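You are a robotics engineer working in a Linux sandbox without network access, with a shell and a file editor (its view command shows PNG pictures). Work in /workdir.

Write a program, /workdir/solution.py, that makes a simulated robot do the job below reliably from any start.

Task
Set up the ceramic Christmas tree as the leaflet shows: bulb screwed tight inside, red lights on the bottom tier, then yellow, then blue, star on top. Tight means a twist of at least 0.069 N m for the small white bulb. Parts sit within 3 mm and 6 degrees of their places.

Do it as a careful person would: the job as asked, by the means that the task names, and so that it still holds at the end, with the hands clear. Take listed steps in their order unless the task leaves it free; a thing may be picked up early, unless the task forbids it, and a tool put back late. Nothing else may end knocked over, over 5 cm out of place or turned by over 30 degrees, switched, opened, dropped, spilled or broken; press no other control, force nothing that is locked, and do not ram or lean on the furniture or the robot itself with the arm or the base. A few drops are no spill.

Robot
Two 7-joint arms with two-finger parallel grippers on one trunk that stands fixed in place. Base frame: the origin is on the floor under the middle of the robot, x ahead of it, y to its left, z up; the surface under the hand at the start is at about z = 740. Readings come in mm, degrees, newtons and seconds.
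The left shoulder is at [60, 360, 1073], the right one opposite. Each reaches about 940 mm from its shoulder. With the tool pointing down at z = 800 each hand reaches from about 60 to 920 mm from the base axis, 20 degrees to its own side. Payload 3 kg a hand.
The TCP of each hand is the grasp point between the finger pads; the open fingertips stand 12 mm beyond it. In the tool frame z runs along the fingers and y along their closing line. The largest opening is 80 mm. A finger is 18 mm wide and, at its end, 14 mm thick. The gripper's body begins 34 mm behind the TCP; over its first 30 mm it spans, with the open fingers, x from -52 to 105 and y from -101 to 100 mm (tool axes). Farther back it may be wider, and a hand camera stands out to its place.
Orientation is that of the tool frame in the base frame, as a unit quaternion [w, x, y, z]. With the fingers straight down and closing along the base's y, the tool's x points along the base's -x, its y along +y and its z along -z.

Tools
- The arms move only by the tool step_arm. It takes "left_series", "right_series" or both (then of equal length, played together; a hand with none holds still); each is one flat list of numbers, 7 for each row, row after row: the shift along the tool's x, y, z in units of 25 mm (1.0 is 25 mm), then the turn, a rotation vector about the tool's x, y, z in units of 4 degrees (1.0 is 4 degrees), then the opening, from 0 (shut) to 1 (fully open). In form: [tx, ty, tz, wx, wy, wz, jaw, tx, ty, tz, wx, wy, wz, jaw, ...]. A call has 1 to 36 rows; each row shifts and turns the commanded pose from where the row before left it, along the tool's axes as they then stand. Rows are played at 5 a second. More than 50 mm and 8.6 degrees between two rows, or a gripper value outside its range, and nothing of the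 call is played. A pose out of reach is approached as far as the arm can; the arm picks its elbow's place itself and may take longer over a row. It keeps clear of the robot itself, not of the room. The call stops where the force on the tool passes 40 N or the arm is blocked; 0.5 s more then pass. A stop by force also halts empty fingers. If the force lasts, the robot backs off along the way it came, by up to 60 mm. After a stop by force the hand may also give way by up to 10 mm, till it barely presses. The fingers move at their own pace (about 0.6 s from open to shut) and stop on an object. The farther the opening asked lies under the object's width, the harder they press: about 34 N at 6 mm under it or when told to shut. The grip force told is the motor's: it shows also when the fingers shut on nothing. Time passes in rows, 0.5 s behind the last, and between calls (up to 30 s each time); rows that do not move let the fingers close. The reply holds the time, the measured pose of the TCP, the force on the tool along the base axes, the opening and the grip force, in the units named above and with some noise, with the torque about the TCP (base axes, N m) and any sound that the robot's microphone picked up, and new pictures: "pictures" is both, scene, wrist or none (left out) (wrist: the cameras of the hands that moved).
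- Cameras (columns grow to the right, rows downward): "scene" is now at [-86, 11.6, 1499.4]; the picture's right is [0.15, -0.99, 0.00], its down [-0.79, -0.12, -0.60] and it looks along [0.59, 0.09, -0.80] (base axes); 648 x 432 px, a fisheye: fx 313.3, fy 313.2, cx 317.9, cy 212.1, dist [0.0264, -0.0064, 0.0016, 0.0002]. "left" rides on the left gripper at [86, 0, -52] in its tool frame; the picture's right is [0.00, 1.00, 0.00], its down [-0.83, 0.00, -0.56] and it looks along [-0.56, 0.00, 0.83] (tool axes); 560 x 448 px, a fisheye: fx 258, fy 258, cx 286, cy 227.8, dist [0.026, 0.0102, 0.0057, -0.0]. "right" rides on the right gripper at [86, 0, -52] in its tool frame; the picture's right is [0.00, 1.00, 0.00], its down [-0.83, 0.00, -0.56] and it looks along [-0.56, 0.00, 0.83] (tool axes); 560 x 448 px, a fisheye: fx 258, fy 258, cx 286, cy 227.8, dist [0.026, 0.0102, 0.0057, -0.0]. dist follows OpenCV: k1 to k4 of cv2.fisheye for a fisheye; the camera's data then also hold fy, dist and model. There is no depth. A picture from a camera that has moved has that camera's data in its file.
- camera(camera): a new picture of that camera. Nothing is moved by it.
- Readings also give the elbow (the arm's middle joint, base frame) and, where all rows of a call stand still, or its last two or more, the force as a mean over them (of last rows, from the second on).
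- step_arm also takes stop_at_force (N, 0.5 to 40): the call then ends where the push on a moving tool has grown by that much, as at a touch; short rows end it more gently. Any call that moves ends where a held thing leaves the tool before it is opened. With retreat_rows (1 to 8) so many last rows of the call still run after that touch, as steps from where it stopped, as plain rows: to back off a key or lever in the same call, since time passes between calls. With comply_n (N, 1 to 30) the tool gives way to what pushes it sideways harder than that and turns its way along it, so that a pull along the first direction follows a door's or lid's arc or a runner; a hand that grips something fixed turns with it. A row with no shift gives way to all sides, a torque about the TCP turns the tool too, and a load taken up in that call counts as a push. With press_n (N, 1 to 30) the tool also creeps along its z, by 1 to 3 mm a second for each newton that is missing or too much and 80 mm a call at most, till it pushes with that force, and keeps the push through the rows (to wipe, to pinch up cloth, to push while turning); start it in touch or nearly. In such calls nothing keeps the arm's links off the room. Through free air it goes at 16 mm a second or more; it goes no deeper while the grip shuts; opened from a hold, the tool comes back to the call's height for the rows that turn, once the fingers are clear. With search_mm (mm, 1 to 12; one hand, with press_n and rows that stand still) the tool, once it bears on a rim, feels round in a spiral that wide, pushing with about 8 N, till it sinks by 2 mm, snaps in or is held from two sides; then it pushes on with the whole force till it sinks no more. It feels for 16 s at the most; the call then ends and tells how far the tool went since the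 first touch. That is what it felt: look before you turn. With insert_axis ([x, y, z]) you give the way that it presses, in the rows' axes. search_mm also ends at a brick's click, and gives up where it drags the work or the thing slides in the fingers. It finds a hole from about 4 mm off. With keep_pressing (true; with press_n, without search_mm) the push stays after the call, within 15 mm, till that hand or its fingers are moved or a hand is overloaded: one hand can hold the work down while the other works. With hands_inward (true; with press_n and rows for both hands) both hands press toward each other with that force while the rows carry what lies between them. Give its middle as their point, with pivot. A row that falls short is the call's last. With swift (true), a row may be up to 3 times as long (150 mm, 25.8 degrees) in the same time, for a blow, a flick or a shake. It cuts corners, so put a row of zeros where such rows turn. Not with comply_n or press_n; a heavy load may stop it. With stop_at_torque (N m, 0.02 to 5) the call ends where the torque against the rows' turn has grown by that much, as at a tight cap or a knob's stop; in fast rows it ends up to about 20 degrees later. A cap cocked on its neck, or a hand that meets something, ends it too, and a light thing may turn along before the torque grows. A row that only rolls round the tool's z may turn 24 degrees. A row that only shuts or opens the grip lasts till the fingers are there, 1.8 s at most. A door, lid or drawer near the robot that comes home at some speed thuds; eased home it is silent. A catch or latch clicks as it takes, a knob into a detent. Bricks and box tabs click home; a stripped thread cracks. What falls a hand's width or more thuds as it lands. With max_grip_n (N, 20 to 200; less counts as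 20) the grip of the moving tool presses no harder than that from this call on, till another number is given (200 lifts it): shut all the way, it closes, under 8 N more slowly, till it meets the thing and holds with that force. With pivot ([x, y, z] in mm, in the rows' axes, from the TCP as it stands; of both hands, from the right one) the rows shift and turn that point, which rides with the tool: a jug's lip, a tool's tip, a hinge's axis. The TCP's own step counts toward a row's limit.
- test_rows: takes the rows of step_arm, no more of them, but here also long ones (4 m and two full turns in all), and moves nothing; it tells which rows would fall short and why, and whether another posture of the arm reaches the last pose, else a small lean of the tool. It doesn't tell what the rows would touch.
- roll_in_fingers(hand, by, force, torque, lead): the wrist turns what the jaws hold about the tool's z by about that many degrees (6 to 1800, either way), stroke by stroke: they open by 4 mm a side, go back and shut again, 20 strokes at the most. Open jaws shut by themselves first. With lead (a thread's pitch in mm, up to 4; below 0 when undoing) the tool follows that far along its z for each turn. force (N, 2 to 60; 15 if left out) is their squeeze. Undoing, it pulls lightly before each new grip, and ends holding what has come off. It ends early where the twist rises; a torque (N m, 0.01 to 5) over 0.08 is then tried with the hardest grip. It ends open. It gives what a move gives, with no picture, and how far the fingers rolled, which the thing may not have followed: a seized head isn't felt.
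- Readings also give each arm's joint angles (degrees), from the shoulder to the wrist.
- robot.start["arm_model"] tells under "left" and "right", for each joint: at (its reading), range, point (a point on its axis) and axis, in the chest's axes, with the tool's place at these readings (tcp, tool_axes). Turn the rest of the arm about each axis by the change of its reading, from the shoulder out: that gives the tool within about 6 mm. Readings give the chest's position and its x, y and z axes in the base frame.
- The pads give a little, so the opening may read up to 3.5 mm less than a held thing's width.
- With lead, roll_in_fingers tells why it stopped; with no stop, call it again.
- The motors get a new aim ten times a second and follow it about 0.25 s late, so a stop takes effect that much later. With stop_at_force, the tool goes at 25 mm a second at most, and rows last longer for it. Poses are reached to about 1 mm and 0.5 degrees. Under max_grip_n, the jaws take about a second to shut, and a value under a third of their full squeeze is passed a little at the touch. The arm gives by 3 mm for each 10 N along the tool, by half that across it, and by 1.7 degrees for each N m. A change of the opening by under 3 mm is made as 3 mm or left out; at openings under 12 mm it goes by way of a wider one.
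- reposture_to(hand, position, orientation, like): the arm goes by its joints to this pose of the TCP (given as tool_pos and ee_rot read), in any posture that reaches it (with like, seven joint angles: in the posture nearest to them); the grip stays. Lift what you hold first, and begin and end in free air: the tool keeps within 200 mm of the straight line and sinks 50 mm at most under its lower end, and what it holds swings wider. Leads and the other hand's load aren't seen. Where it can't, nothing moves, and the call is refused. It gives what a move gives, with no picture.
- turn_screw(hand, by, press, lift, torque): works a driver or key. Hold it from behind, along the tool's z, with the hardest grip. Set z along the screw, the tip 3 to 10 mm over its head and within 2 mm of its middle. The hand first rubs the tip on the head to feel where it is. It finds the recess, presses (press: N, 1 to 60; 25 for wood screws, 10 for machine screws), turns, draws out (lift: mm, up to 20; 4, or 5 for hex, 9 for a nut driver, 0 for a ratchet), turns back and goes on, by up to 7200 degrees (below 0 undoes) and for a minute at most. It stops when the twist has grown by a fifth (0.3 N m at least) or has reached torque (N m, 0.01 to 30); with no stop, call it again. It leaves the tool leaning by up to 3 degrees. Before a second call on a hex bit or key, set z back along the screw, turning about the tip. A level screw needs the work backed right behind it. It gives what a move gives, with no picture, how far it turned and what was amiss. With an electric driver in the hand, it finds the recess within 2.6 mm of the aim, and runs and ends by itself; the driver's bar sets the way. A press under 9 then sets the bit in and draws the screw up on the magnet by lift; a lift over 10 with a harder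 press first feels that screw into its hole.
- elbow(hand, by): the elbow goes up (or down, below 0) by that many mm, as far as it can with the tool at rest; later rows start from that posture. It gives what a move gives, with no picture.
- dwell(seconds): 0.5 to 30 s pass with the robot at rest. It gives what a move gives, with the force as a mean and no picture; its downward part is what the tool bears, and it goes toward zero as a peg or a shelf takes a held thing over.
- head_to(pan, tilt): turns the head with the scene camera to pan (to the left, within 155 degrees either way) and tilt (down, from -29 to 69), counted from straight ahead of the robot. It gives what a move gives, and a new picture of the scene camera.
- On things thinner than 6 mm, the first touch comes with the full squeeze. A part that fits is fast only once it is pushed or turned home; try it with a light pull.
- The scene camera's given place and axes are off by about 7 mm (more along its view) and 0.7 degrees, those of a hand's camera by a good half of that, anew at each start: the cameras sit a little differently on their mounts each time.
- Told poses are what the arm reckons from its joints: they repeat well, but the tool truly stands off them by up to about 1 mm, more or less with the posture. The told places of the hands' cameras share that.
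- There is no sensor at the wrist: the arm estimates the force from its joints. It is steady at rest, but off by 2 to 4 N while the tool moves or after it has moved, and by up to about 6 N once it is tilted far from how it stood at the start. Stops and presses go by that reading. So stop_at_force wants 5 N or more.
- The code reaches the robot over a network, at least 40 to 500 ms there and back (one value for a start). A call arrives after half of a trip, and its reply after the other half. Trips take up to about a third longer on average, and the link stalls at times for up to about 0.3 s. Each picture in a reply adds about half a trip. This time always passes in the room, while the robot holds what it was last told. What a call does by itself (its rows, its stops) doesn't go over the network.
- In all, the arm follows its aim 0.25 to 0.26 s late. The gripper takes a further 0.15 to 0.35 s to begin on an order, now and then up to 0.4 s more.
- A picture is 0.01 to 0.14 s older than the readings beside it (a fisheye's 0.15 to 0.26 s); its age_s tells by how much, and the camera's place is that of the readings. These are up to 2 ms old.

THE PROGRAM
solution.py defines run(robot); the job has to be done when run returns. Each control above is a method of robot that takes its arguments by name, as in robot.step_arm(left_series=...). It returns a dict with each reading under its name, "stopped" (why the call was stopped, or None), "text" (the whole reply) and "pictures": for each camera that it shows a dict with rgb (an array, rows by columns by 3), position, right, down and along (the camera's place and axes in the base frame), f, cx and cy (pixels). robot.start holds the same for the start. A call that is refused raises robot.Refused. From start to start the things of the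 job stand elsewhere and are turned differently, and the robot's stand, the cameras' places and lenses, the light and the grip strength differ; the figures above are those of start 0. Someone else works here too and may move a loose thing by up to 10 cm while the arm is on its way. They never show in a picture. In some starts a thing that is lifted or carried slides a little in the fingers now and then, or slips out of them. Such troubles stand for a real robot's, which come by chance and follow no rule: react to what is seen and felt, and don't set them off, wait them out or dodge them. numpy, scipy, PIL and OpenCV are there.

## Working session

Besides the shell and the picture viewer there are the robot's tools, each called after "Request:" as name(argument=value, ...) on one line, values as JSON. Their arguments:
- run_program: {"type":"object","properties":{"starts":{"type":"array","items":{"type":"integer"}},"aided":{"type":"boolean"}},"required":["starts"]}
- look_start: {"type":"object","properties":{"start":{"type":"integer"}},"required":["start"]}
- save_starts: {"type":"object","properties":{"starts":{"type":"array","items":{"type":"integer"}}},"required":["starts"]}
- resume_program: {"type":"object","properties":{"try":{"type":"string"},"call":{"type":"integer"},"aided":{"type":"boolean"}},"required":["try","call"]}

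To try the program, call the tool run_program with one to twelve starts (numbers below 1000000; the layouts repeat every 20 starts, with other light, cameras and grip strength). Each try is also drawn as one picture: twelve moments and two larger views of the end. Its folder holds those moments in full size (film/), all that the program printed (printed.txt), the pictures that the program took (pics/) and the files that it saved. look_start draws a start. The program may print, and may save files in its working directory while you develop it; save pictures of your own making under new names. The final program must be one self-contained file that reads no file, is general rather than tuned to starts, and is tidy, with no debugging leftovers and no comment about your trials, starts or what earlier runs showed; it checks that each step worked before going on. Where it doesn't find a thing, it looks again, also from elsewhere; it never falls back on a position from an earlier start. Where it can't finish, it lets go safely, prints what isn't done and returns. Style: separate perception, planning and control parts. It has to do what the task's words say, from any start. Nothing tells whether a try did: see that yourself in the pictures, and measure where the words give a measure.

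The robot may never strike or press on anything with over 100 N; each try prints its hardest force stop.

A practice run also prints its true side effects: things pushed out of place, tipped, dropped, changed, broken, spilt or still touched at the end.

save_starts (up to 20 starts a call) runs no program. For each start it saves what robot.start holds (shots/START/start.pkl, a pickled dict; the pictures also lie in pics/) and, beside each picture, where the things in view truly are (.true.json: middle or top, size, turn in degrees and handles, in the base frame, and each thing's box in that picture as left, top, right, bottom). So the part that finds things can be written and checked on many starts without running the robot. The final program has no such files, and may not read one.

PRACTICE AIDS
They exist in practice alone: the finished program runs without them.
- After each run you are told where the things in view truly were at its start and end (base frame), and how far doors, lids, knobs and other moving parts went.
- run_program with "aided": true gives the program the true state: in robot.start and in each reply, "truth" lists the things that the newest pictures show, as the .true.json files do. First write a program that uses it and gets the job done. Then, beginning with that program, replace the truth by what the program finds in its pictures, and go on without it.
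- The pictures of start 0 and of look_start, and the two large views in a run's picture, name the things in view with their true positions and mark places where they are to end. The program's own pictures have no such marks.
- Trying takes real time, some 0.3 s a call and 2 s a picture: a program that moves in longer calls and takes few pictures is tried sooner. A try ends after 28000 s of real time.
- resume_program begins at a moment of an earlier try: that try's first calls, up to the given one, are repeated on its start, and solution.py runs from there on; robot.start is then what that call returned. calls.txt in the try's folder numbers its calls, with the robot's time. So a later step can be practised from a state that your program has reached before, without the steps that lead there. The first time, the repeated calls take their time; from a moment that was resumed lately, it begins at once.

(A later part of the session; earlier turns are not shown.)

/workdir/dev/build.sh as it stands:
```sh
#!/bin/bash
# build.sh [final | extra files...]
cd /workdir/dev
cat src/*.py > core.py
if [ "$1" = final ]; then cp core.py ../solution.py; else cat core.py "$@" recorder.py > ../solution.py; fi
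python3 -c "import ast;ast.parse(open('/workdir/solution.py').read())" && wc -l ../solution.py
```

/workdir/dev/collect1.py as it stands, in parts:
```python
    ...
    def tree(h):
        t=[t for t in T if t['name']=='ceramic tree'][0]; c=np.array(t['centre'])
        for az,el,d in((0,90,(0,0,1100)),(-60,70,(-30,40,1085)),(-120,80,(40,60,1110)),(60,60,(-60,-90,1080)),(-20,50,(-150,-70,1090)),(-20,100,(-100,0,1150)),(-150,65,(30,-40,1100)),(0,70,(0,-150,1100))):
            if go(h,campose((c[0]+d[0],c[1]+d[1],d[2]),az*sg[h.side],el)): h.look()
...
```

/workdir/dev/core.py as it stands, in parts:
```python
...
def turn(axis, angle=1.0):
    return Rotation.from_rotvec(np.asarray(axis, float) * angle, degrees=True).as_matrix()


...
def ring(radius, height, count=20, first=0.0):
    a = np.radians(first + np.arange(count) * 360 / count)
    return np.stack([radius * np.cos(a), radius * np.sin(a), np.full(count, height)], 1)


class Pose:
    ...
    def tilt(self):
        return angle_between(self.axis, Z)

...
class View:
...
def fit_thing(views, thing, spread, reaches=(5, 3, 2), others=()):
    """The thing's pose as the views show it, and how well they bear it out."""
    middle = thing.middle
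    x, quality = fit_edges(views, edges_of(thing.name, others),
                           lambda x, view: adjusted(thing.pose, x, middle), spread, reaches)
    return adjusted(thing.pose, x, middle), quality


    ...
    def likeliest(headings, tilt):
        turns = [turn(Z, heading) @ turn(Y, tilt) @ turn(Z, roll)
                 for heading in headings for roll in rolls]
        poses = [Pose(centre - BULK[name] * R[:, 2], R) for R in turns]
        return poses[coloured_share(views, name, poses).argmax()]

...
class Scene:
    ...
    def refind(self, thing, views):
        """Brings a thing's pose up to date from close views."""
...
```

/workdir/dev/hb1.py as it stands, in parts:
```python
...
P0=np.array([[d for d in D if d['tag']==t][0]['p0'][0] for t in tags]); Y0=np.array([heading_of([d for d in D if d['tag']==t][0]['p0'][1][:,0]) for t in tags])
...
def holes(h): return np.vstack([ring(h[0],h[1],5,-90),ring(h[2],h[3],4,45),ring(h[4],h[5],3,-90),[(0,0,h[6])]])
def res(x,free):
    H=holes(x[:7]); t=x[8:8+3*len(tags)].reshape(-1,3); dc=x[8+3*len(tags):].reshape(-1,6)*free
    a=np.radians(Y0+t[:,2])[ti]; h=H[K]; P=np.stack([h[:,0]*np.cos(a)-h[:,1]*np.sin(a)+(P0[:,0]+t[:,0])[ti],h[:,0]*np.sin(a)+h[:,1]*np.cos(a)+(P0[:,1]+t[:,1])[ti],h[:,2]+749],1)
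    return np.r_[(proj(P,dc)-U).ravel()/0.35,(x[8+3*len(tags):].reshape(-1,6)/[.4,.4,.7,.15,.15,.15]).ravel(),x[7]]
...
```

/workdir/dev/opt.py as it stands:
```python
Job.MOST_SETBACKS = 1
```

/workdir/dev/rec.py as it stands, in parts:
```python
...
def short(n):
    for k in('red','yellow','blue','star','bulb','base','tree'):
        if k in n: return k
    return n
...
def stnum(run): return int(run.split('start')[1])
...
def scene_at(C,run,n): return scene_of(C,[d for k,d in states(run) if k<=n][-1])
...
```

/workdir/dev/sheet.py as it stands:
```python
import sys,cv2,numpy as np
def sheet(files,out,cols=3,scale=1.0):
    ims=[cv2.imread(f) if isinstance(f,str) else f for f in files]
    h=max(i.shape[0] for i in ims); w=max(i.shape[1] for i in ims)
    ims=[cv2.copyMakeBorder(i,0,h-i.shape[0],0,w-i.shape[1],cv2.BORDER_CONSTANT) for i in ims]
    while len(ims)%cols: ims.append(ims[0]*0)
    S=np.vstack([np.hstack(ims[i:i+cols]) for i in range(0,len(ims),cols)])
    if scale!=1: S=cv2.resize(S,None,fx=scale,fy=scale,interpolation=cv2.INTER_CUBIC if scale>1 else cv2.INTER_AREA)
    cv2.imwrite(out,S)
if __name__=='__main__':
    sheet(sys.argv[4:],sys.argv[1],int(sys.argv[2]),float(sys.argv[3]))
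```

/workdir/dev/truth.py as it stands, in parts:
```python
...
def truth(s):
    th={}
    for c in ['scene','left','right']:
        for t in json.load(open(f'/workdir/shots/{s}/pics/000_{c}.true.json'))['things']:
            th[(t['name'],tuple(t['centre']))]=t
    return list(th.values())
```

```bash
cd /workdir/dev; for r in 008 009 010 011 012; do echo == $r; cut -c1-260 ../runs/${r}_start0/printed.txt | head -30; done; sed -n 1,60p ba1.py
```

```text
== 008
    ['time: 170.5', 'right_tool_pos: [551.7, -6.8, 803.6]', 'right_contact_force: [-0.6, -1.6, -1.6]', 'right_mean force: [-0.52, -1.54, -1.55]', 'right_ft_torque: [0.33, 0.01, -0.09]', 'right_grip_width: 31.8', 'right_finger_force: 0.0', 'fingers rolled: 2.0'
       [('small white bulb', [552.0, -7.0, 798.0], 153.0, 0, [774.0, 821.0])]
       [('tree base', [552.0, -7.0, 770.0], -117.0, 0, [749.0, 791.0])]
    ['time: 182.7', 'right_tool_pos: [551.6, -7.0, 803.5]', 'right_contact_force: [0.2, 1.6, 1.3]', 'right_mean force: [0.09, 1.66, 1.34]', 'right_ft_torque: [-0.15, -0.02, -0.24]', 'right_grip_width: 31.8', 'right_finger_force: 0.1', 'fingers rolled: 2.0', 's
       [('small white bulb', [552.0, -7.0, 798.0], 146.0, 0, [774.0, 821.0])]
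       [('tree base', [552.0, -7.0, 770.0], -117.0, 0, [749.0, 791.0])]
    ['time: 195.2', 'right_tool_pos: [551.6, -6.9, 803.5]', 'right_contact_force: [-0.9, -0.5, -2.0]', 'right_mean force: [-0.82, -0.39, -1.85]', 'right_ft_torque: [0.02, -0.09, -0.03]', 'right_grip_width: 32.2', 'right_finger_force: 0.0', 'fingers rolled: 2.0
       [('small white bulb', [552.0, -7.0, 798.0], 147.0, 0, [774.0, 821.0])]
       [('tree base', [552.0, -7.0, 770.0], -117.0, 0, [749.0, 791.0])]
    ['time: 198.6', 'right_tool_pos: [551.6, -6.9, 803.5]', 'right_contact_force: [-0.8, -0.6, -2.0]', 'right_mean force: [-0.78, -0.56, -1.97]', 'right_ft_torque: [0.02, -0.09, -0.02]', 'right_grip_width: 20.0', 'right_finger_force: 34.1']
[-0.01, -0.1, 0.21] 34.0 20.0 None []
       [('small white bulb', [552.0, -7.0, 798.0], 143.0, 0, [774.0, 821.0])]
       [('tree base', [552.0, -7.0, 770.0], -119.0, 0, [749.0, 791.0])]
[0.06, 0.13, 0.08] 34.0 20.0 None []
       [('small white bulb', [552.0, -7.0, 798.0], 139.0, 0, [774.0, 821.0])]
       [('tree base', [552.0, -7.0, 770.0], -122.0, 0, [749.0, 791.0])]
[0.09, 0.08, 0.1] 34.3 20.0 None []
       [('small white bulb', [552.0, -7.0, 798.0], 136.0, 0, [774.0, 821.0])]
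       [('tree base', [552.0, -7.0, 770.0], -126.0, 0, [749.0, 791.0])]
[-0.11, 0.02, 0.1] 34.5 20.0 None []
       [('small white bulb', [552.0, -7.0, 798.0], 132.0, 0, [774.0, 821.0])]
       [('tree base', [552.0, -7.0, 770.0], -130.0, 0, [749.0, 791.0])]
[-0.03, 0.02, -0.05] 34.6 20.0 None []
       [('small white bulb', [553.0, -7.0, 798.0], 128.0, 0, [774.0, 821.0])]
       [('tree base', [553.0, -7.0, 770.0], -134.0, 0, [749.0, 791.0])]
[0.06, 0.1, 0.12] 33.9 20.0 None []
       [('small white bulb', [552.0, -7.0, 798.0], 125.0, 0, [774.0, 821.0])]
       [('tree base', [552.0, -7.0, 770.0], -137.0, 0, [749.0, 791.0])]
[0.05, 0.11, 0.07] 34.0 20.0 None []
       [('small white bulb', [552.0, -7.0, 798.0], 121.0, 0, [774.0, 821.0])]
== 009
move right [552.  -7. 950.] err [ 0.5 -0.3 -0.6] 0.11 F [-0.6, 0.2, -0.6] w 79.9 t 160.1 j [22.6, 18.1, 13.7, 114.0, -6.0, 48.0, -14.7]
move right [ 450. -300. 1000.] err [-1.5  0.3 -0.5] 0.47 F [0.9, 1.0, -1.7] w 79.9 t 162.4 j [8.1, -21.5, 0.6, 152.8, 0.5, 48.4, -51.5]
move right [ 461.7 -185.2 1010.9] err [ 0.3 -0.9 -0.9] 0.46 F [0.9, -0.4, -1.0] w 79.9 t 164.0 j [27.1, -19.9, -7.2, 154.3, 32.9, 33.0, -76.1]
move left [ 494.  219. 1060.] err [ 0.2  0.4 -0.1] 0.36 F [0.2, 1.2, 0.3] w 63.6 t 166.7 j [34.6, -15.5, -15.9, 136.8, -5.1, 58.1, -97.9]
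move left [ 494.  219. 1060.] err [ 0.4 -0.7  0. ] 0.21 F [1.2, 0.0, -0.3] w 63.6 t 169.8 j [23.4, -14.8, -5.2, 136.5, -1.4, 58.3, -11.0]
move left [493.7 219.5 905. ] err [-0.1  0.6  0. ] 0.3 F [0.6, 0.7, -0.2] w 63.6 t 176.8 j [23.0, 1.0, -5.2, 145.6, 0.6, 33.6, -13.0]
    ['time: 176.8', 'left_tool_pos: [493.6, 220.1, 905.0]', 'left_contact_force: [0.6, 0.7, -0.2]', 'left_ft_torque: [-0.09, 0.0, 0.03]', 'left_grip_width: 63.6', 'left_finger_force: 0.0']
    ['time: 179.0', 'left_tool_pos: [493.2, 220.2, 904.9]', 'left_contact_force: [0.5, 1.1, 0.1]', 'left_mean force: [-0.08, 0.92, 0.57]', 'left_ft_torque: [-0.05, -0.13, 0.0]', 'left_grip_width: 34.4', 'left_finger_force: 33.9']
       [('tree base', [552.0, -7.0, 770.0], -117.0, 0, [749.0, 791.0]), ('ceramic tree', [494.0, 219.0, 842.0], 27.0, 0, [749.0, 936.0])]
move left [493.7 219.5 915. ] err [0.3 0.3 0.6] 0.11 F [0.4, 0.8, -6.2] w 34.4 t 180.9 j [23.0, -0.4, -5.1, 145.3, 0.2, 35.2, -12.4]
    ['time: 182.6', 'left_tool_pos: [493.9, 219.8, 915.3]', 'left_contact_force: [0.0, 0.6, -6.3]', 'left_mean force: [-0.02, 0.57, -6.19]', 'left_ft_torque: [0.11, -0.07, -0.13]', 'left_grip_width: 34.4', 'left_finger_force: 33.9']
       [('tree base', [552.0, -7.0, 770.0], -117.0, 0, [749.0, 791.0]), ('ceramic tree', [494.0, 219.0, 853.0], 27.0, 0, [759.0, 947.0])]
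move left [493.7 219.5 995. ] err [ 0.2 -0.3 -0.1] 0.12 F [1.4, 1.0, -4.8] w 34.4 t 184.9 j [22.6, -9.7, -4.6, 141.8, -0.9, 48.0, -11.5]
    ['time: 186.9', 'left_tool_pos: [494.1, 219.0, 994.6]', 'left_contact_force: [1.2, 0.9, -4.8]', 'left_mean force: [1.27, 0.83, -4.67]', 'left_ft_torque: [0.03, 0.0, -0.15]', 'left_grip_width: 34.4', 'left_finger_force: 33.7']
       [('tree base', [552.0, -7.0, 770.0], -117.0, 0, [749.0, 791.0]), ('ceramic tree', [495.0, 218.0, 932.0], 27.0, 0, [838.0, 1026.0])]
move left [552.  -7. 995.] err [-0.9 -0.1 -0.1] 0.11 F [-0.6, 1.1, -5.0] w 34.4 t 191.1 j [31.8, 15.5, 5.3, 109.8, -1.6, 54.8, 7.7]
    ['time: 192.8', 'left_tool_pos: [551.2, -6.8, 994.8]', 'left_contact_force: [-0.6, 1.0, -4.9]', 'left_mean force: [-0.45, 1.05, -5.03]', 'left_ft_torque: [-0.05, 0.04, -0.07]', 'left_grip_width: 34.4', 'left_finger_force: 34.3']
       [('tree base', [552.0, -7.0, 770.0], -117.0, 0, [749.0, 791.0]), ('ceramic tree', [552.0, -8.0, 932.0], 27.0, 0, [839.0, 1026.0])]
STOP stopped in row 16 (left hand): the force on the tool changed by as much as was asked; the commanded pose now lies on the row's line, as far along as the tool got
move left [551.2  -5.8 915. ] err [ 0.8 -0.9 24. ] 0.11 F [0.2, -1.0, -2.9] w 34.4 t 197.1 j [34.3, 19.9, 2.5, 112.2, -1.0, 47.9, 7.2]
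    ['time: 197.1', 'left_tool_pos: [552.0, -6.7, 939.0]', 'left_contact_force: [0.2, -1.0, -2.9]', 'left_ft_torque: [0.05, -0.19, 0.02]', 'left_grip_width: 34.4', 'left_finger_force: 33.7', "stopped in row 16 (left hand): the force on the tool changed by as m
       [('tree base', [552.0, -7.0, 770.0], -117.0, 0, [749.0, 791.0]), ('ceramic tree', [553.0, -7.0, 877.0], 27.0, 0, [783.0, 970.0])]
    ['time: 199.1', 'left_tool_pos: [552.1, -6.6, 939.0]', 'left_contact_force: [-0.1, -0.8, -2.6]', 'left_mean force: [-0.04, -0.96, -2.79]', 'left_ft_torque: [0.06, -0.2, 0.0]', 'left_grip_width: 34.4', 'left_finger_force: 33.9']
    ['time: 200.2', 'left_tool_pos: [552.0, -5.5, 939.2]', 'left_contact_force: [0.2, -0.8, 1.0]', 'left_mean force: [0.11, -0.74, -0.13]', 'left_ft_torque: [0.17, -0.16, 0.0]', 'left_grip_width: 56.6', 'left_finger_force: 0.0']
       [('tree base', [552.0, -7.0, 770.0], -117.0, 0, [749.0, 791.0]), ('ceramic tree', [553.0, -8.0, 876.0], 27.0, 0, [783.0, 970.0])]
move left [ 552.   -7. 1060.] err [-0.2 -0.4  0.5] 0.16 F [0.8, -0.3, 0.6] w 56.6 t 202.0 j [33.7, 11.8, 3.2, 104.8, -0.6, 63.3, 7.1]
       [('tree base', [552.0, -7.0, 770.0], -117.0, 0, [749.0, 791.0]), ('ceramic tree', [553.0, -8.0, 876.0], 27.0, 0, [783.0, 970.0])]
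== 010
move left [ 480.  300. 1080.] err [-0.2  0.5  0.7] 0.26 F [0.9, -0.2, 0.3] w 79.5 t 204.9 j [19.6, -22.4, -10.6, 140.2, -4.7, 61.8, -33.1]
move right [ 434. -302.  864.] err [-0.2 -0.7  0.1] 0.15 F [-0.3, 1.1, -0.4] w 32.2 t 206.6 j [39.5, -2.6, -26.2, 159.1, 102.9, 14.0, -130.6]
move right [ 434. -302.  809.] err [0.3 1.  0. ] 0.12 F [-0.4, 0.6, 0.8] w 32.2 t 207.7 j [38.6, 10.5, -26.2, 154.5, 119.3, 21.9, -146.3]
move right [ 454. -322.  809.] err [-0.8 -0.1  0. ] 0.11 F [-0.3, 0.3, -0.3] w 32.2 t 209.0 j [35.9, 12.2, -27.5, 152.5, 112.7, 23.6, -142.9]
move right [ 414. -282.  809.] err [ 0.7 -0.8 -0.5] 0.17 F [1.1, -0.4, -0.7] w 32.2 t 210.4 j [40.7, 9.0, -24.6, 156.4, 126.0, 20.4, -150.0]
move right [ 434. -302.  809.] err [0.  0.6 0.3] 0.22 F [0.3, 0.8, -0.2] w 32.2 t 211.7 j [38.0, 10.4, -25.7, 154.7, 118.6, 21.8, -145.9]
move right [ 434. -302.  764.] err [ 0.1 -0.5  0.1] 0.5 F [1.5, 1.1, 2.2] w 32.2 t 213.3 j [37.9, 20.7, -25.8, 151.4, 127.4, 28.1, -153.6]
move right [ 434. -302.  764.] err [-0.3  0.2  0.1] 0.05 F [0.0, 0.6, 0.7] w 32.2 t 214.2 j [37.7, 20.6, -25.7, 151.5, 127.0, 28.5, -153.1]
    ['time: 216.6', 'right_tool_pos: [433.7, -301.7, 764.1]', 'right_contact_force: [0.0, 0.6, 0.7]', 'right_mean force: [-0.1, 0.57, 0.68]', 'right_ft_torque: [0.07, -0.09, -0.03]', 'right_grip_width: 11.1', 'right_finger_force: 15.7']
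move right [ 434. -302.  864.] err [ 0.4 -0.3 -0.3] 0.14 F [1.1, 0.3, -0.9] w 11.1 t 218.2 j [38.0, -2.5, -24.7, 159.1, 102.8, 14.0, -130.5]
       [('red peg light', [476.0, -182.0, 766.0], 146.0, 0, [749.0, 782.0]), ('red peg light', [717.0, -135.0, 766.0], -9.0, 0, [749.0, 782.0]), ('red peg light', [642.0, -395.0, 757.0], 80.0, 0, [740.0, 774.0]), ('red peg light', [665.0, -102.0, 766.0], -177.
move right [473.6 -83.8 861. ] err [-0.5  0.1  0.4] 0.36 F [-0.7, 0.4, -0.5] w 11.1 t 220.6 j [50.6, 15.2, -8.2, 136.1, 116.8, 2.9, -116.4]
move right [513.6 -83.8 851. ] err [0.2 0.1 0.9] 0.18 F [1.1, -0.1, 0.0] w 11.1 t 222.1 j [46.8, 19.9, -7.4, 131.4, 107.1, 4.2, -109.1]
move right [473.6 -43.8 851. ] err [ 0.9  0.1 -0.5] 0.08 F [0.2, -0.1, 0.2] w 11.1 t 223.6 j [53.8, 20.2, -7.5, 130.3, 118.8, 0.6, -114.8]
move right [493.6 -63.8 846. ] err [-0.5 -0.1  0.7] 0.24 F [-0.1, -1.9, 0.1] w 11.1 t 224.8 j [50.8, 20.7, -8.0, 130.7, 114.9, 2.8, -113.6]
move right [493.6 -63.8 830. ] err [ 0.1 -0.4 -0.2] 0.23 F [-0.1, 0.5, 1.2] w 11.1 t 226.1 j [52.5, 23.3, -10.4, 129.3, 119.7, 4.6, -118.3]
move right [493.6 -63.8 830. ] err [ 0.1 -0.5 -0.1] 0.23 F [0.0, 0.5, 1.1] w 11.1 t 227.3 j [52.5, 23.3, -10.3, 129.3, 119.6, 4.5, -118.3]
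       [('red peg light', [476.0, -182.0, 766.0], 146.0, 0, [749.0, 782.0]), ('red peg light', [717.0, -135.0, 766.0], -9.0, 0, [749.0, 782.0]), ('red peg light', [642.0, -395.0, 757.0], 80.0, 0, [740.0, 774.0]), ('red peg light', [665.0, -102.0, 766.0], -177.
move left [ 380.  150. 1000.] err [-1.1  0.5  0.6] 0.13 F [1.0, 0.0, 0.1] w 79.5 t 229.1 j [31.4, -23.7, 1.9, 154.4, 1.1, 49.2, -17.5]
move left [403.5  64.8 896.4] err [ 0.2 -0.9  0.3] 0.12 F [0.1, 1.5, -1.1] w 79.5 t 231.7 j [89.4, 3.6, -42.8, 146.0, 132.1, 9.5, -137.5]
== 011
0 0 hover [-0.4 -0.4 29.3] down [-0.   0.3 19.5] dF [ 1.3 -1.1  1.6] ([([494.0, -64.0, 813.0], 0, [796.0, 830.0])], [([552.0, -7.0, 770.0], 0, -117.0), ([553.0, -8.0, 876.0], 0, 26.0), ([863.0, 4.0, 873.0], 0, -88.0)]) None
0 1 hover [ 0.3 -0.2 29. ] down [-0.4 -0.4 19.5] dF [0.5 0.5 3. ] ([([493.0, -64.0, 813.0], 0, [796.0, 830.0])], [([552.0, -7.0, 770.0], 0, -117.0), ([553.0, -8.0, 876.0], 0, 26.0), ([863.0, 4.0, 873.0], 0, -88.0)]) None
0 2 hover [-0.2  1.2 29. ] down [-0.1 -0.1 18.9] dF [0.3 0.5 0.8] ([([492.0, -63.0, 813.0], 0, [796.0, 829.0])], [([552.0, -7.0, 770.0], 0, -117.0), ([553.0, -8.0, 876.0], 0, 26.0), ([863.0, 4.0, 873.0], 0, -88.0)]) None
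0 -1 hover [ 0.2  0.1 29. ] down [-0.2 -0.1 21.3] dF [-1.2 -0.7  8. ] ([([494.0, -65.0, 815.0], 0, [798.0, 832.0])], [([552.0, -7.0, 770.0], 0, -117.0), ([552.0, -9.0, 877.0], 1, 25.0), ([863.0, 4.0, 873.0], 0, -88.0)]) None
0 -2 hover [-0.2  0.  29.3] down [ 0.1 -0.1 21.3] dF [ 0.2 -1.1  7.4] ([([495.0, -66.0, 815.0], 0, [798.0, 832.0])], [([552.0, -7.0, 770.0], 0, -117.0), ([552.0, -9.0, 877.0], 1, 25.0), ([863.0, 4.0, 873.0], 0, -88.0)]) None
1 0 hover [ 0.4  0.6 28.7] down [-0.4  0.4 20.2] dF [-2.   0.4  5.3] ([([494.0, -63.0, 814.0], 0, [797.0, 831.0])], [([552.0, -7.0, 770.0], 0, -117.0), ([553.0, -8.0, 876.0], 0, 26.0), ([863.0, 4.0, 873.0], 0, -88.0)]) None
2 0 hover [-0.3  0.2 29.6] down [-0.4 -0.  19.7] dF [-1.6 -0.5  4.2] ([([495.0, -63.0, 814.0], 3, [796.0, 831.0])], [([552.0, -7.0, 770.0], 0, -117.0), ([553.0, -8.0, 876.0], 0, 26.0), ([863.0, 4.0, 873.0], 0, -88.0)]) None
-1 0 hover [ 0.1  0.6 30. ] down [ 0.8 -0.2 19.4] dF [1.4 1.8 1.4] ([([493.0, -64.0, 813.0], 3, [796.0, 830.0])], [([552.0, -7.0, 770.0], 0, -117.0), ([553.0, -8.0, 876.0], 0, 26.0), ([863.0, 4.0, 873.0], 0, -88.0)]) None
-2 0 hover [ 0.6  0.7 28.7] down [ 0.8  0.  20.5] dF [2.8 0.4 3.6] ([([493.0, -65.0, 814.0], 3, [797.0, 831.0])], [([552.0, -7.0, 770.0], 0, -117.0), ([553.0, -8.0, 877.0], 0, 26.0), ([863.0, 4.0, 873.0], 0, -88.0)]) None
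0 3 hover [ 0.3  0.4 29. ] down [-0.3 -1.  19.1] dF [1.2 0.6 3.6] ([([492.0, -63.0, 813.0], 3, [796.0, 830.0])], [([552.0, -7.0, 770.0], 0, -117.0), ([553.0, -8.0, 876.0], 0, 26.0), ([863.0, 4.0, 873.0], 0, -88.0)]) None
3 0 hover [ 0.2 -0.1 28.8] down [ 0.8 -0.1 21.6] dF [ 1.3 -1.5  6.8] ([([496.0, -62.0, 816.0], 2, [799.0, 833.0])], [([552.0, -7.0, 770.0], 0, -117.0), ([553.0, -8.0, 876.0], 0, 25.0), ([863.0, 4.0, 873.0], 0, -88.0)]) None
-3 0 hover [ 0.1 -0.4 28.8] down [ 0.2 -0.3 21.7] dF [-0.3  0.8  6.1] ([([492.0, -66.0, 816.0], 3, [799.0, 833.0])], [([552.0, -7.0, 770.0], 0, -117.0), ([553.0, -8.0, 876.0], 0, 25.0), ([863.0, 4.0, 873.0], 0, -88.0)]) None
0 0 hover [-0.1 -0.7 29.1] down [ 0.3  0.4 18.3] dF [ 0.3 -0.7  2.9] ([([493.0, -64.0, 812.0], 3, [795.0, 829.0])], [([552.0, -7.0, 770.0], 0, -117.0), ([553.0, -8.0, 876.0], 0, 26.0), ([863.0, 4.0, 873.0], 0, -88.0)]) None
19 [493.2 -63.9 819.8] [-0.66, 0.65, -0.35] ([([493.0, -64.0, 813.0], 3, [796.0, 830.0])], [([552.0, -7.0, 770.0], 0, -117.0), ([553.0, -8.0, 876.0], 0, 26.0), ([863.0, 4.0, 873.0], 0, -88.0)]) None ['chest axes: [[1.0, 0.0, 0.0], [0.0, 1.0, 0.0], [0.0, 0.0, 1
17 [493.3 -63.8 818.3] [1.43, 0.11, 1.93] ([([493.0, -64.0, 811.0], 3, [794.0, 828.0])], [([552.0, -7.0, 770.0], 0, -117.0), ([553.0, -8.0, 876.0], 0, 26.0), ([863.0, 4.0, 873.0], 0, -88.0)]) None ['chest axes: [[1.0, 0.0, 0.0], [0.0, 1.0, 0.0], [0.0, 0.0, 1.0
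16 [494.1 -63.8 817.3] [-1.85, -0.34, 1.27] ([([494.0, -64.0, 810.0], 2, [793.0, 827.0])], [([552.0, -7.0, 770.0], 0, -117.0), ([553.0, -8.0, 876.0], 0, 26.0), ([863.0, 4.0, 873.0], 0, -88.0)]) None ['chest axes: [[1.0, 0.0, 0.0], [0.0, 1.0, 0.0], [0.0, 0.0, 1
15 [493.2 -63.7 815.5] [0.16, 0.4, 1.51] ([([493.0, -64.0, 808.0], 3, [791.0, 825.0])], [([552.0, -7.0, 770.0], 0, -117.0), ([553.0, -8.0, 876.0], 0, 26.0), ([863.0, 4.0, 873.0], 0, -88.0)]) None ['chest axes: [[1.0, 0.0, 0.0], [0.0, 1.0, 0.0], [0.0, 0.0, 1.0]
14 [493.9 -64.5 815.3] [-0.19, 0.65, 0.73] ([([494.0, -65.0, 808.0], 3, [791.0, 825.0])], [([552.0, -7.0, 770.0], 0, -117.0), ([553.0, -9.0, 876.0], 0, 27.0), ([863.0, 4.0, 873.0], 0, -88.0)]) None ['chest axes: [[1.0, 0.0, 0.0], [0.0, 1.0, 0.0], [0.0, 0.0, 1.
13 [493.8 -63.5 814.4] [-0.22, -3.29, 0.49] ([([494.0, -64.0, 807.0], 3, [790.0, 824.0])], [([552.0, -7.0, 770.0], 0, -117.0), ([553.0, -8.0, 876.0], 0, 26.0), ([863.0, 4.0, 873.0], 0, -88.0)]) None ['chest axes: [[1.0, 0.0, 0.0], [0.0, 1.0, 0.0], [0.0, 0.0, 1
([([493.0, -65.0, 805.0], 0, [788.0, 821.0])], [([552.0, -7.0, 770.0], 0, -117.0), ([553.0, -8.0, 876.0], 0, 26.0), ([863.0, 4.0, 873.0], 0, -88.0)])
move right [475.5 -81.  858.3] err [-0.3 -0.1 -0.4] 0.11 F [1.2, 0.0, -0.6] w 24.1 t 332.7 j [51.7, 16.1, -9.1, 135.5, 116.0, 3.1, -115.4]
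([([493.0, -65.0, 805.0], 0, [788.0, 821.0])], [([552.0, -7.0, 770.0], 0, -117.0), ([553.0, -8.0, 876.0], 0, 26.0), ([863.0, 4.0, 873.0], 0, -88.0)])
== 012
move left [ 400.  400. 1100.] err [-0.8 -0.4 -0.9] 0.26 F [0.9, 0.7, -0.3] w 79.9 t 2.0 j [4.0, -39.4, -9.3, 150.5, -6.3, 68.6, -1.1]
[ 0.2 -0.2 -0.3] [-0.2  0.3  0.2] [-0. -0. -0.] [43.5, 0.0, -23.2, 150.1, 87.0, 4.8, -95.4]
[ 0.1 -0.2  0.6] [-0.1 -0.1  0.2] [-0. -0. -0.] [22.0, -20.1, 2.3, 165.3, 36.8, 6.0, -41.3]
[-0.4 -1.   0.2] [-0.5 -0.7  0.2] [-0. -0. -0.] [36.9, -7.3, -13.7, 155.9, 53.0, 2.3, -59.5]
[0.2 0.1 0.2] [-0.   0.1  0.1] [-0. -0. -0.] [42.4, 5.7, -17.4, 144.4, 86.2, 4.0, -89.6]
[ 0.   0.5 -0.5] [-0.1  0.  -0.3] [-0. -0. -0.] [33.0, -9.5, -20.1, 154.8, 45.4, 7.7, -61.4]
[ 0.1 -0.5 -0.4] [ 0.3 -0.6 -0.2] [-0. -0. -0.] [38.1, -11.7, -11.6, 161.9, 48.8, -0.6, -52.8]
[0.5 0.4 0.2] [ 0.1 -0.4 -0.1] [-0. -0. -0.] [39.2, -8.6, -17.5, 157.4, 57.3, 2.2, -65.7]
[ 0.5 -0.  -0.6] [ 0.6  0.1 -0.5] [-0. -0. -0.] [38.7, -8.8, -17.1, 157.5, 56.4, 2.2, -64.7]
[-0.6 -0.2 -0.5] [-0.5 -0.2 -0.4] [-0. -0. -0.] [38.2, -9.0, -16.8, 157.7, 55.5, 2.3, -64.1]
[-0.1 -0.4 -0.1] [-0.3 -0.4  0. ] [-0. -0. -0.] [38.5, -8.7, -17.0, 157.4, 56.0, 2.4, -64.4]
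[10, 10, 0, 120, 0, 50, 10] [ 623. -261.  979.] -> [11.4, 9.9, -1.5, 120.1, 0.4, 50.0, 9.7] [-0.1 -0.   0.1] 2.7 None head pan, tilt: [8.5, 53.2]
     [-0.2  0.1  0.2] [11.4, 9.9, -1.5, 120.1, 0.4, 50.0, 9.6]
[40, 10, 0, 120, 30, 50, -60] [472.  52. 990.] -> [35.9, 10.0, 4.3, 120.1, 29.1, 49.4, -59.2] [0.  0.4 0.1] 2.5 None head pan, tilt: [8.5, 53.2]
     [0.3 0.  0. ] [35.9, 10.0, 4.3, 120.2, 29.2, 49.4, -59.2]
[-10, 20, 10, 130, -40, 40, 90] [ 574. -394.  839.] -> [-9.2, 19.9, 9.2, 130.1, -39.8, 39.8, 89.7] [ 0.1 -0.1  0.2] 4.6 None head pan, tilt: [8.5, 53.2]
     [0.2 0.1 0.2] [-9.2, 19.9, 9.2, 130.0, -39.7, 39.9, 89.7]
[-10, 20, 10, 130, -40, 40, 95] [ 574. -394.  839.] -> [-8.5, 19.9, 8.4, 130.1, -39.5, 39.6, 94.7] [0.3 0.3 0.1] 1.1 None head pan, tilt: [8.5, 53.2]
     [0.3 0.2 0.1] [-8.5, 19.9, 8.5, 130.1, -39.5, 39.6, 94.7]
[30, 0, 0, 140, 150, 30, -180] [533. -71. 992.] -> [18.1, 0.1, 11.9, 139.9, 149.8, 29.9, -179.9] [-0.1  0.6  0. ] 7.4 None head pan, tilt: [8.5, 53.2]
     [0.1 0.3 0. ] [18.1, 0.1, 11.9, 139.9, 149.7, 29.9, -179.9]
[10, 10, 0, 120, 0, 50, 10] [ 623. -261.  979.] -> [11.3, 10.1, -1.4, 119.8, 0.6, 50.2, 9.6] [ 0.4 -0.3 -0.3] 5.4 None head pan, tilt: [8.5, 53.2]
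     [ 0.4 -0.2 -0.2] [11.3, 10.1, -1.4, 119.9, 0.6, 50.2, 9.6]
[40, 10, -30, 120, 0, 50, 10] [ 625. -264.  993.] -> [39.6, 10.0, -29.6, 120.0, -0.1, 50.0, 10.1] [-0.1 -0.  -0.4] 1.8 None head pan, tilt: [8.5, 53.2]
     [-0. -0.  0.] [39.5, 10.0, -29.5, 120.0, -0.2, 50.1, 10.2]
{'stopped': None, 'text': 'every row is in reach', 'every row is in reach': '', 'pictures': {}}
import sys; sys.path.insert(0,'/workdir/dev')
from sheet import *; from cam import *; from truth import truth
from scipy.optimize import least_squares
from scipy import ndimage as ni
def blobs(s):
    w=s['rgb'].astype(np.float32); w=np.minimum(w[...,0],w[...,1])*0.5+w[...,1]*0.5
    out=[]
    for sg in (1.0,1.5,2.2,3.2):
        g=cv2.GaussianBlur(w,(0,0),sg)
        xx=cv2.Sobel(g,-1,2,0,ksize=3)/4; yy=cv2.Sobel(g,-1,0,2,ksize=3)/4; xy=cv2.Sobel(g,-1,1,1,ksize=3)/4
        lam=((xx+yy)/2-np.sqrt(((xx-yy)/2)**2+xy**2))*sg*sg
        out.append(lam)
    L=np.max(out,0); A=np.argmax(out,0)
    m=(L==ni.maximum_filter(L,7))&(L>6)
    r=[]
    for y,x in zip(*np.nonzero(m)):
        if 3<y<444 and 3<x<556:
            l=out[A[y,x]]
            dx=0.5*(l[y,x-1]-l[y,x+1])/(l[y,x-1]-2*l[y,x]+l[y,x+1]); dy=0.5*(l[y-1,x]-l[y+1,x])/(l[y-1,x]-2*l[y,x]+l[y+1,x])
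            r.append((x+dx,y+dy,L[y,x]))
    return np.array(r)
def templ():
    H=[(0,0,184.6)]
    for r,z,a0,n in((81.5,16.5,-90,5),(59.3,57.7,45,4),(39.7,97.4,-90,3)):
        for k in range(n):
            a=np.radians(a0+360/n*k); H.append((r*np.cos(a),r*np.sin(a),z))
    return np.array(H)
OUT={}
for st in (0,6,11,14,17):
  A=pickle.load(open(f'runs/013_start{st}/shots.pkl','rb'))
  t=[t for t in truth(st) if t['name']=='ceramic tree'][0]
  for h in('left','right'):
    S=[s for s in A if s['cam']==h and s['tag']=='tree']
    Bs=[blobs(s) for s in S]
    Rt=Rot.from_euler('z',t['yaw'],degrees=True).as_matrix()
    X0=templ()@Rt.T+[t['centre'][0],t['centre'][1],t['foot_top_z'][0]]
    # coarse search of mount shift
    best=None
    def score(d,sg):
        sc=0
        for s,b in zip(S,Bs):
            uv=Cam(s,d).proj(X0); e=np.linalg.norm(uv[:,None]-b[None,:,:2],axis=2).min(1); sc+=np.exp(-e*e/2/sg**2).sum()
        return sc
    rng=np.random.default_rng(0); d=np.zeros(6); b0=0
    for sg,amp in((5,5),(3,2),(2,1)):
        b0=score(d,sg)
        for _ in range(150):
            e=d+rng.normal(size=6)*np.array([1,1,1,.1,.1,.1])*amp; s_=score(e,sg)
            if s_>b0: b0,d=s_,e
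    X=X0.copy()
    for gate in (5,3,2,1.5):
        obs=[]
        for i,(s,b) in enumerate(zip(S,Bs)):
            c=Cam(s,d)
            for j,P in enumerate(X):
                v=c.pos-P
                if v[2]/np.linalg.norm(v)<0.6: continue
                e=np.linalg.norm(b[:,:2]-c.proj(P),axis=1)
                if e.min()<gate: obs.append((i,j,b[e.argmin(),:2]))
        def res(p):
```

```bash
cd /workdir/dev; cat >> hb1.py <<'EOF'
ok=np.linalg.norm(e,axis=1)<1.5; print('inliers',ok.mean(),e[ok].std(0))
H0=holes(r.x[:7]); x1=r.x
def res2(y):
    global holes
    H=H0+y[:39].reshape(-1,3); holes=lambda h:H
    a=res(np.r_[x1[:8],y[39:]],1); a[:2*len(D)]*=np.repeat(ok,2)
    return np.r_[a,y[:39]/3]
r2=least_squares(res2,np.r_[np.zeros(39),x1[8:]],loss='soft_l1'); H=H0+r2.x[:39].reshape(-1,3)
print(np.c_[np.hypot(H[:,0],H[:,1]),np.degrees(np.arctan2(H[:,1],H[:,0])),H[:,2]].round(2))
t=r2.x[39:39+3*len(tags)].reshape(-1,3)
for g,p,y,d in zip(tags,P0,Y0,t):
    T=[t for t in truth(stnum(g)%20) if short(t['name'])=='tree'][0]; dd=p[:2]+d[:2]-T['centre'][:2]
    print(g,dd.round(1),(turn(Z,-T['yaw'])[:2,:2]@dd).round(1),round(y+d[2]-T['yaw'],1))
EOF
python3 hb1.py | tail -30
```

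```text
('017_start21', 'left') [ 0.    0.    0.03 -0.04  0.02  0.07]
('017_start21', 'right') [-0.06  0.05  0.25 -0.04 -0.28  0.07]
inliers 0.9299145299145299 [0.27118542 0.25162447]
[[  83.31  -90.     15.37]
 [  83.35  -18.02   15.38]
 [  83.26   54.05   15.58]
 [  83.32  126.04   15.23]
 [  83.32 -161.99   15.34]
 [  60.36   44.99   57.4 ]
 [  60.44  134.95   57.39]
 [  60.31 -134.97   57.36]
 [  60.39  -45.04   57.32]
 [  40.67  -90.03   97.5 ]
 [  40.59   29.93   97.3 ]
 [  40.58  149.92   97.46]
 [   0.12   63.61  186.5 ]]
014_start20 [-0.9  1.6] [-0.   1.8] -0.4
014_start21 [1.8 0.1] [-0.5  1.7] -0.1
015_start22 [-2.2  1.9] [1.  2.7] -0.3
015_start23 [-1.3 -0.4] [-0.2  1.4] -0.4
015_start26 [-0.4  1.7] [-0.3  1.7] -0.3
015_start30 [-1.3  0.8] [0.2 1.5] -0.0
015_start31 [-1.5 -0.9] [-1.2  1.2] 0.4
015_start32 [-3.  -0.7] [-0.1  3.1] -0.2
015_start33 [ 2.7 -0.3] [-0.2  2.7] -0.2
015_start34 [-0.8  1.1] [0.5 1.2] 0.2
015_start36 [ 2.6 -0.6] [-0.4  2.6] 0.4
015_start37 [1.5 0.4] [-0.4  1.6] 0.2
017_start20 [-0.7  1.8] [0.2 1.9] -0.5
017_start21 [1.7 0.5] [-0.8  1.6] 0.2
```

```bash
cd /workdir/dev; cat > ed.py <<'EOF'
import glob
def sub(old,new,count=1):
    hits=[p for p in sorted(glob.glob('/workdir/dev/src/*.py')) if old in open(p).read()]
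    assert len(hits)==1,(hits,old)
    s=open(hits[0]).read(); assert s.count(old)==count,(s.count(old),old)
    open(hits[0],'w').write(s.replace(old,new))
EOF
python3 - <<'EOF'
from ed import sub
sub('''ring(81.5, 16.5, 5, -90), ring(59.3, 57.7, 4, 45), ring(39.7, 97.4, 3, -90),
                   [(0, 0, 186)]])''','''ring(83.3, 15.4, 5, -90), ring(60.4, 57.4, 4, 45), ring(40.6, 97.4, 3, -90),
                   [(0, 0, 186.5)]])''')
sub('(likeliest([0], 0), 2.5, 0.03)','(likeliest([0], 0), 0.5, 0.03)')
sub('''        pose, quality = fit_thing(views, part, (1.5, 1.5, 1.5, 3, 3, 3),
''','''        sway = 0.5 if part.pose.tilt < 5 else 3
        pose, quality = fit_thing(views, part, (1.5, 1.5, 1.5, sway, sway, 3),
''')
sub('''        if self.load and self.width < 2:''','''        if self.load and (self.width < 2 or "left the tool" in (reply["stopped"] or "")):''')
EOF
./build.sh devlog.py opt.py; cat > e1.py <<'EOF'
from shp0 import *
for run,calls in (('017_start20',(106,107)),('017_start21',(166,167))):
    S=scene_at(C,run,calls[0]); V=at(C,run,calls)
    for W in (V[:1],V,V,V):
        S.refind(S.tree,W); print(S.tree.pose.p.round(1),S.tree.pose.tilt.round(1))
EOF
python3 e1.py; echo 'Job.MOST_SETBACKS = 2; _resume("017_start20", 99)' > opt.py;  ./build.sh devlog.py opt.py
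```

```text
2139 ../solution.py
[492.7 221.5 749.7] 0.2
[493.  221.3 749.4] 0.2
[493.  221.3 749.4] 0.2
[493.  221.3 749.4] 0.2
[520.4 379.2 748.9] 0.2
[520.3 379.3 749.1] 0.2
[520.3 379.3 749.1] 0.2
[520.3 379.3 749.1] 0.2
2139 ../solution.py
```

Request:
resume_program(try="017_start20", call=99, aided=true)

```text
start 20: the program ran to its end; ended at 1282 s after 539 calls; force stops 0; side effects: none; picture: runs/018_start20/film.png
truly, at the start (base frame, mm): tree base middle [552.0, -7.0, 770.0], turned -117.0 degrees; ceramic tree middle [494.0, 219.0, 842.0], turned 27.0 degrees; red peg light middle [476.0, -182.0, 766.0], turned 146.0 degrees; red peg light middle [717.0, -135.0, 766.0], turned -9.0 degrees; red peg light middle [642.0, -395.0, 757.0], turned 80.0 degrees; red peg light middle [665.0, -102.0, 766.0], turned -177.0 degrees; red peg light middle [434.0, -302.0, 757.0], turned 46.0 degrees; yellow peg light middle [494.0, -133.0, 766.0], turned 51.0 degrees; yellow peg light middle [498.0, -396.0, 757.0], turned -76.0 degrees; yellow peg light middle [717.0, 1.0, 766.0], turned -162.0 degrees; yellow peg light middle [552.0, -320.0, 766.0], turned -100.0 degrees; blue peg light middle [456.0, -140.0, 757.0], turned 53.0 degrees; blue peg light middle [701.0, -48.0, 766.0], turned 36.0 degrees; blue peg light middle [487.0, -227.0, 766.0], turned -99.0 degrees; orange star middle [640.0, -330.0, 780.0], turned -90.0 degrees; small white bulb middle [675.0, 197.0, 759.0], turned 1.0 degrees
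truly, at the end (base frame, mm): tree base middle [551.0, -8.0, 770.0], turned -117.0 degrees; ceramic tree middle [551.0, -10.0, 876.0], turned -13.0 degrees; red peg light middle [519.0, 68.0, 805.0], turned 91.0 degrees; red peg light middle [532.0, -89.0, 805.0], turned 66.0 degrees; red peg light middle [622.0, -52.0, 805.0], turned 97.0 degrees; red peg light middle [614.0, 46.0, 805.0], turned -117.0 degrees; red peg light middle [469.0, -15.0, 805.0], turned -58.0 degrees; yellow peg light middle [602.0, 23.0, 847.0], turned -87.0 degrees; yellow peg light middle [479.0, -439.0, 746.0], turned 118.0 degrees; yellow peg light middle [583.0, -60.0, 847.0], turned 157.0 degrees; yellow peg light middle [500.0, -40.0, 847.0], turned -69.0 degrees; blue peg light middle [456.0, -140.0, 757.0], turned 53.0 degrees; blue peg light middle [701.0, -48.0, 766.0], turned 36.0 degrees; blue peg light middle [487.0, -227.0, 766.0], turned -99.0 degrees; orange star middle [640.0, -330.0, 780.0], turned -90.0 degrees
Looking again: the yellow part doesn't go in.
Looking again: the yellow part slipped out of the fingers.
Looking again: no hand can take a yellow part.
Not done: yellow, blue, star
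real 1387 s, cpu 48 s
```

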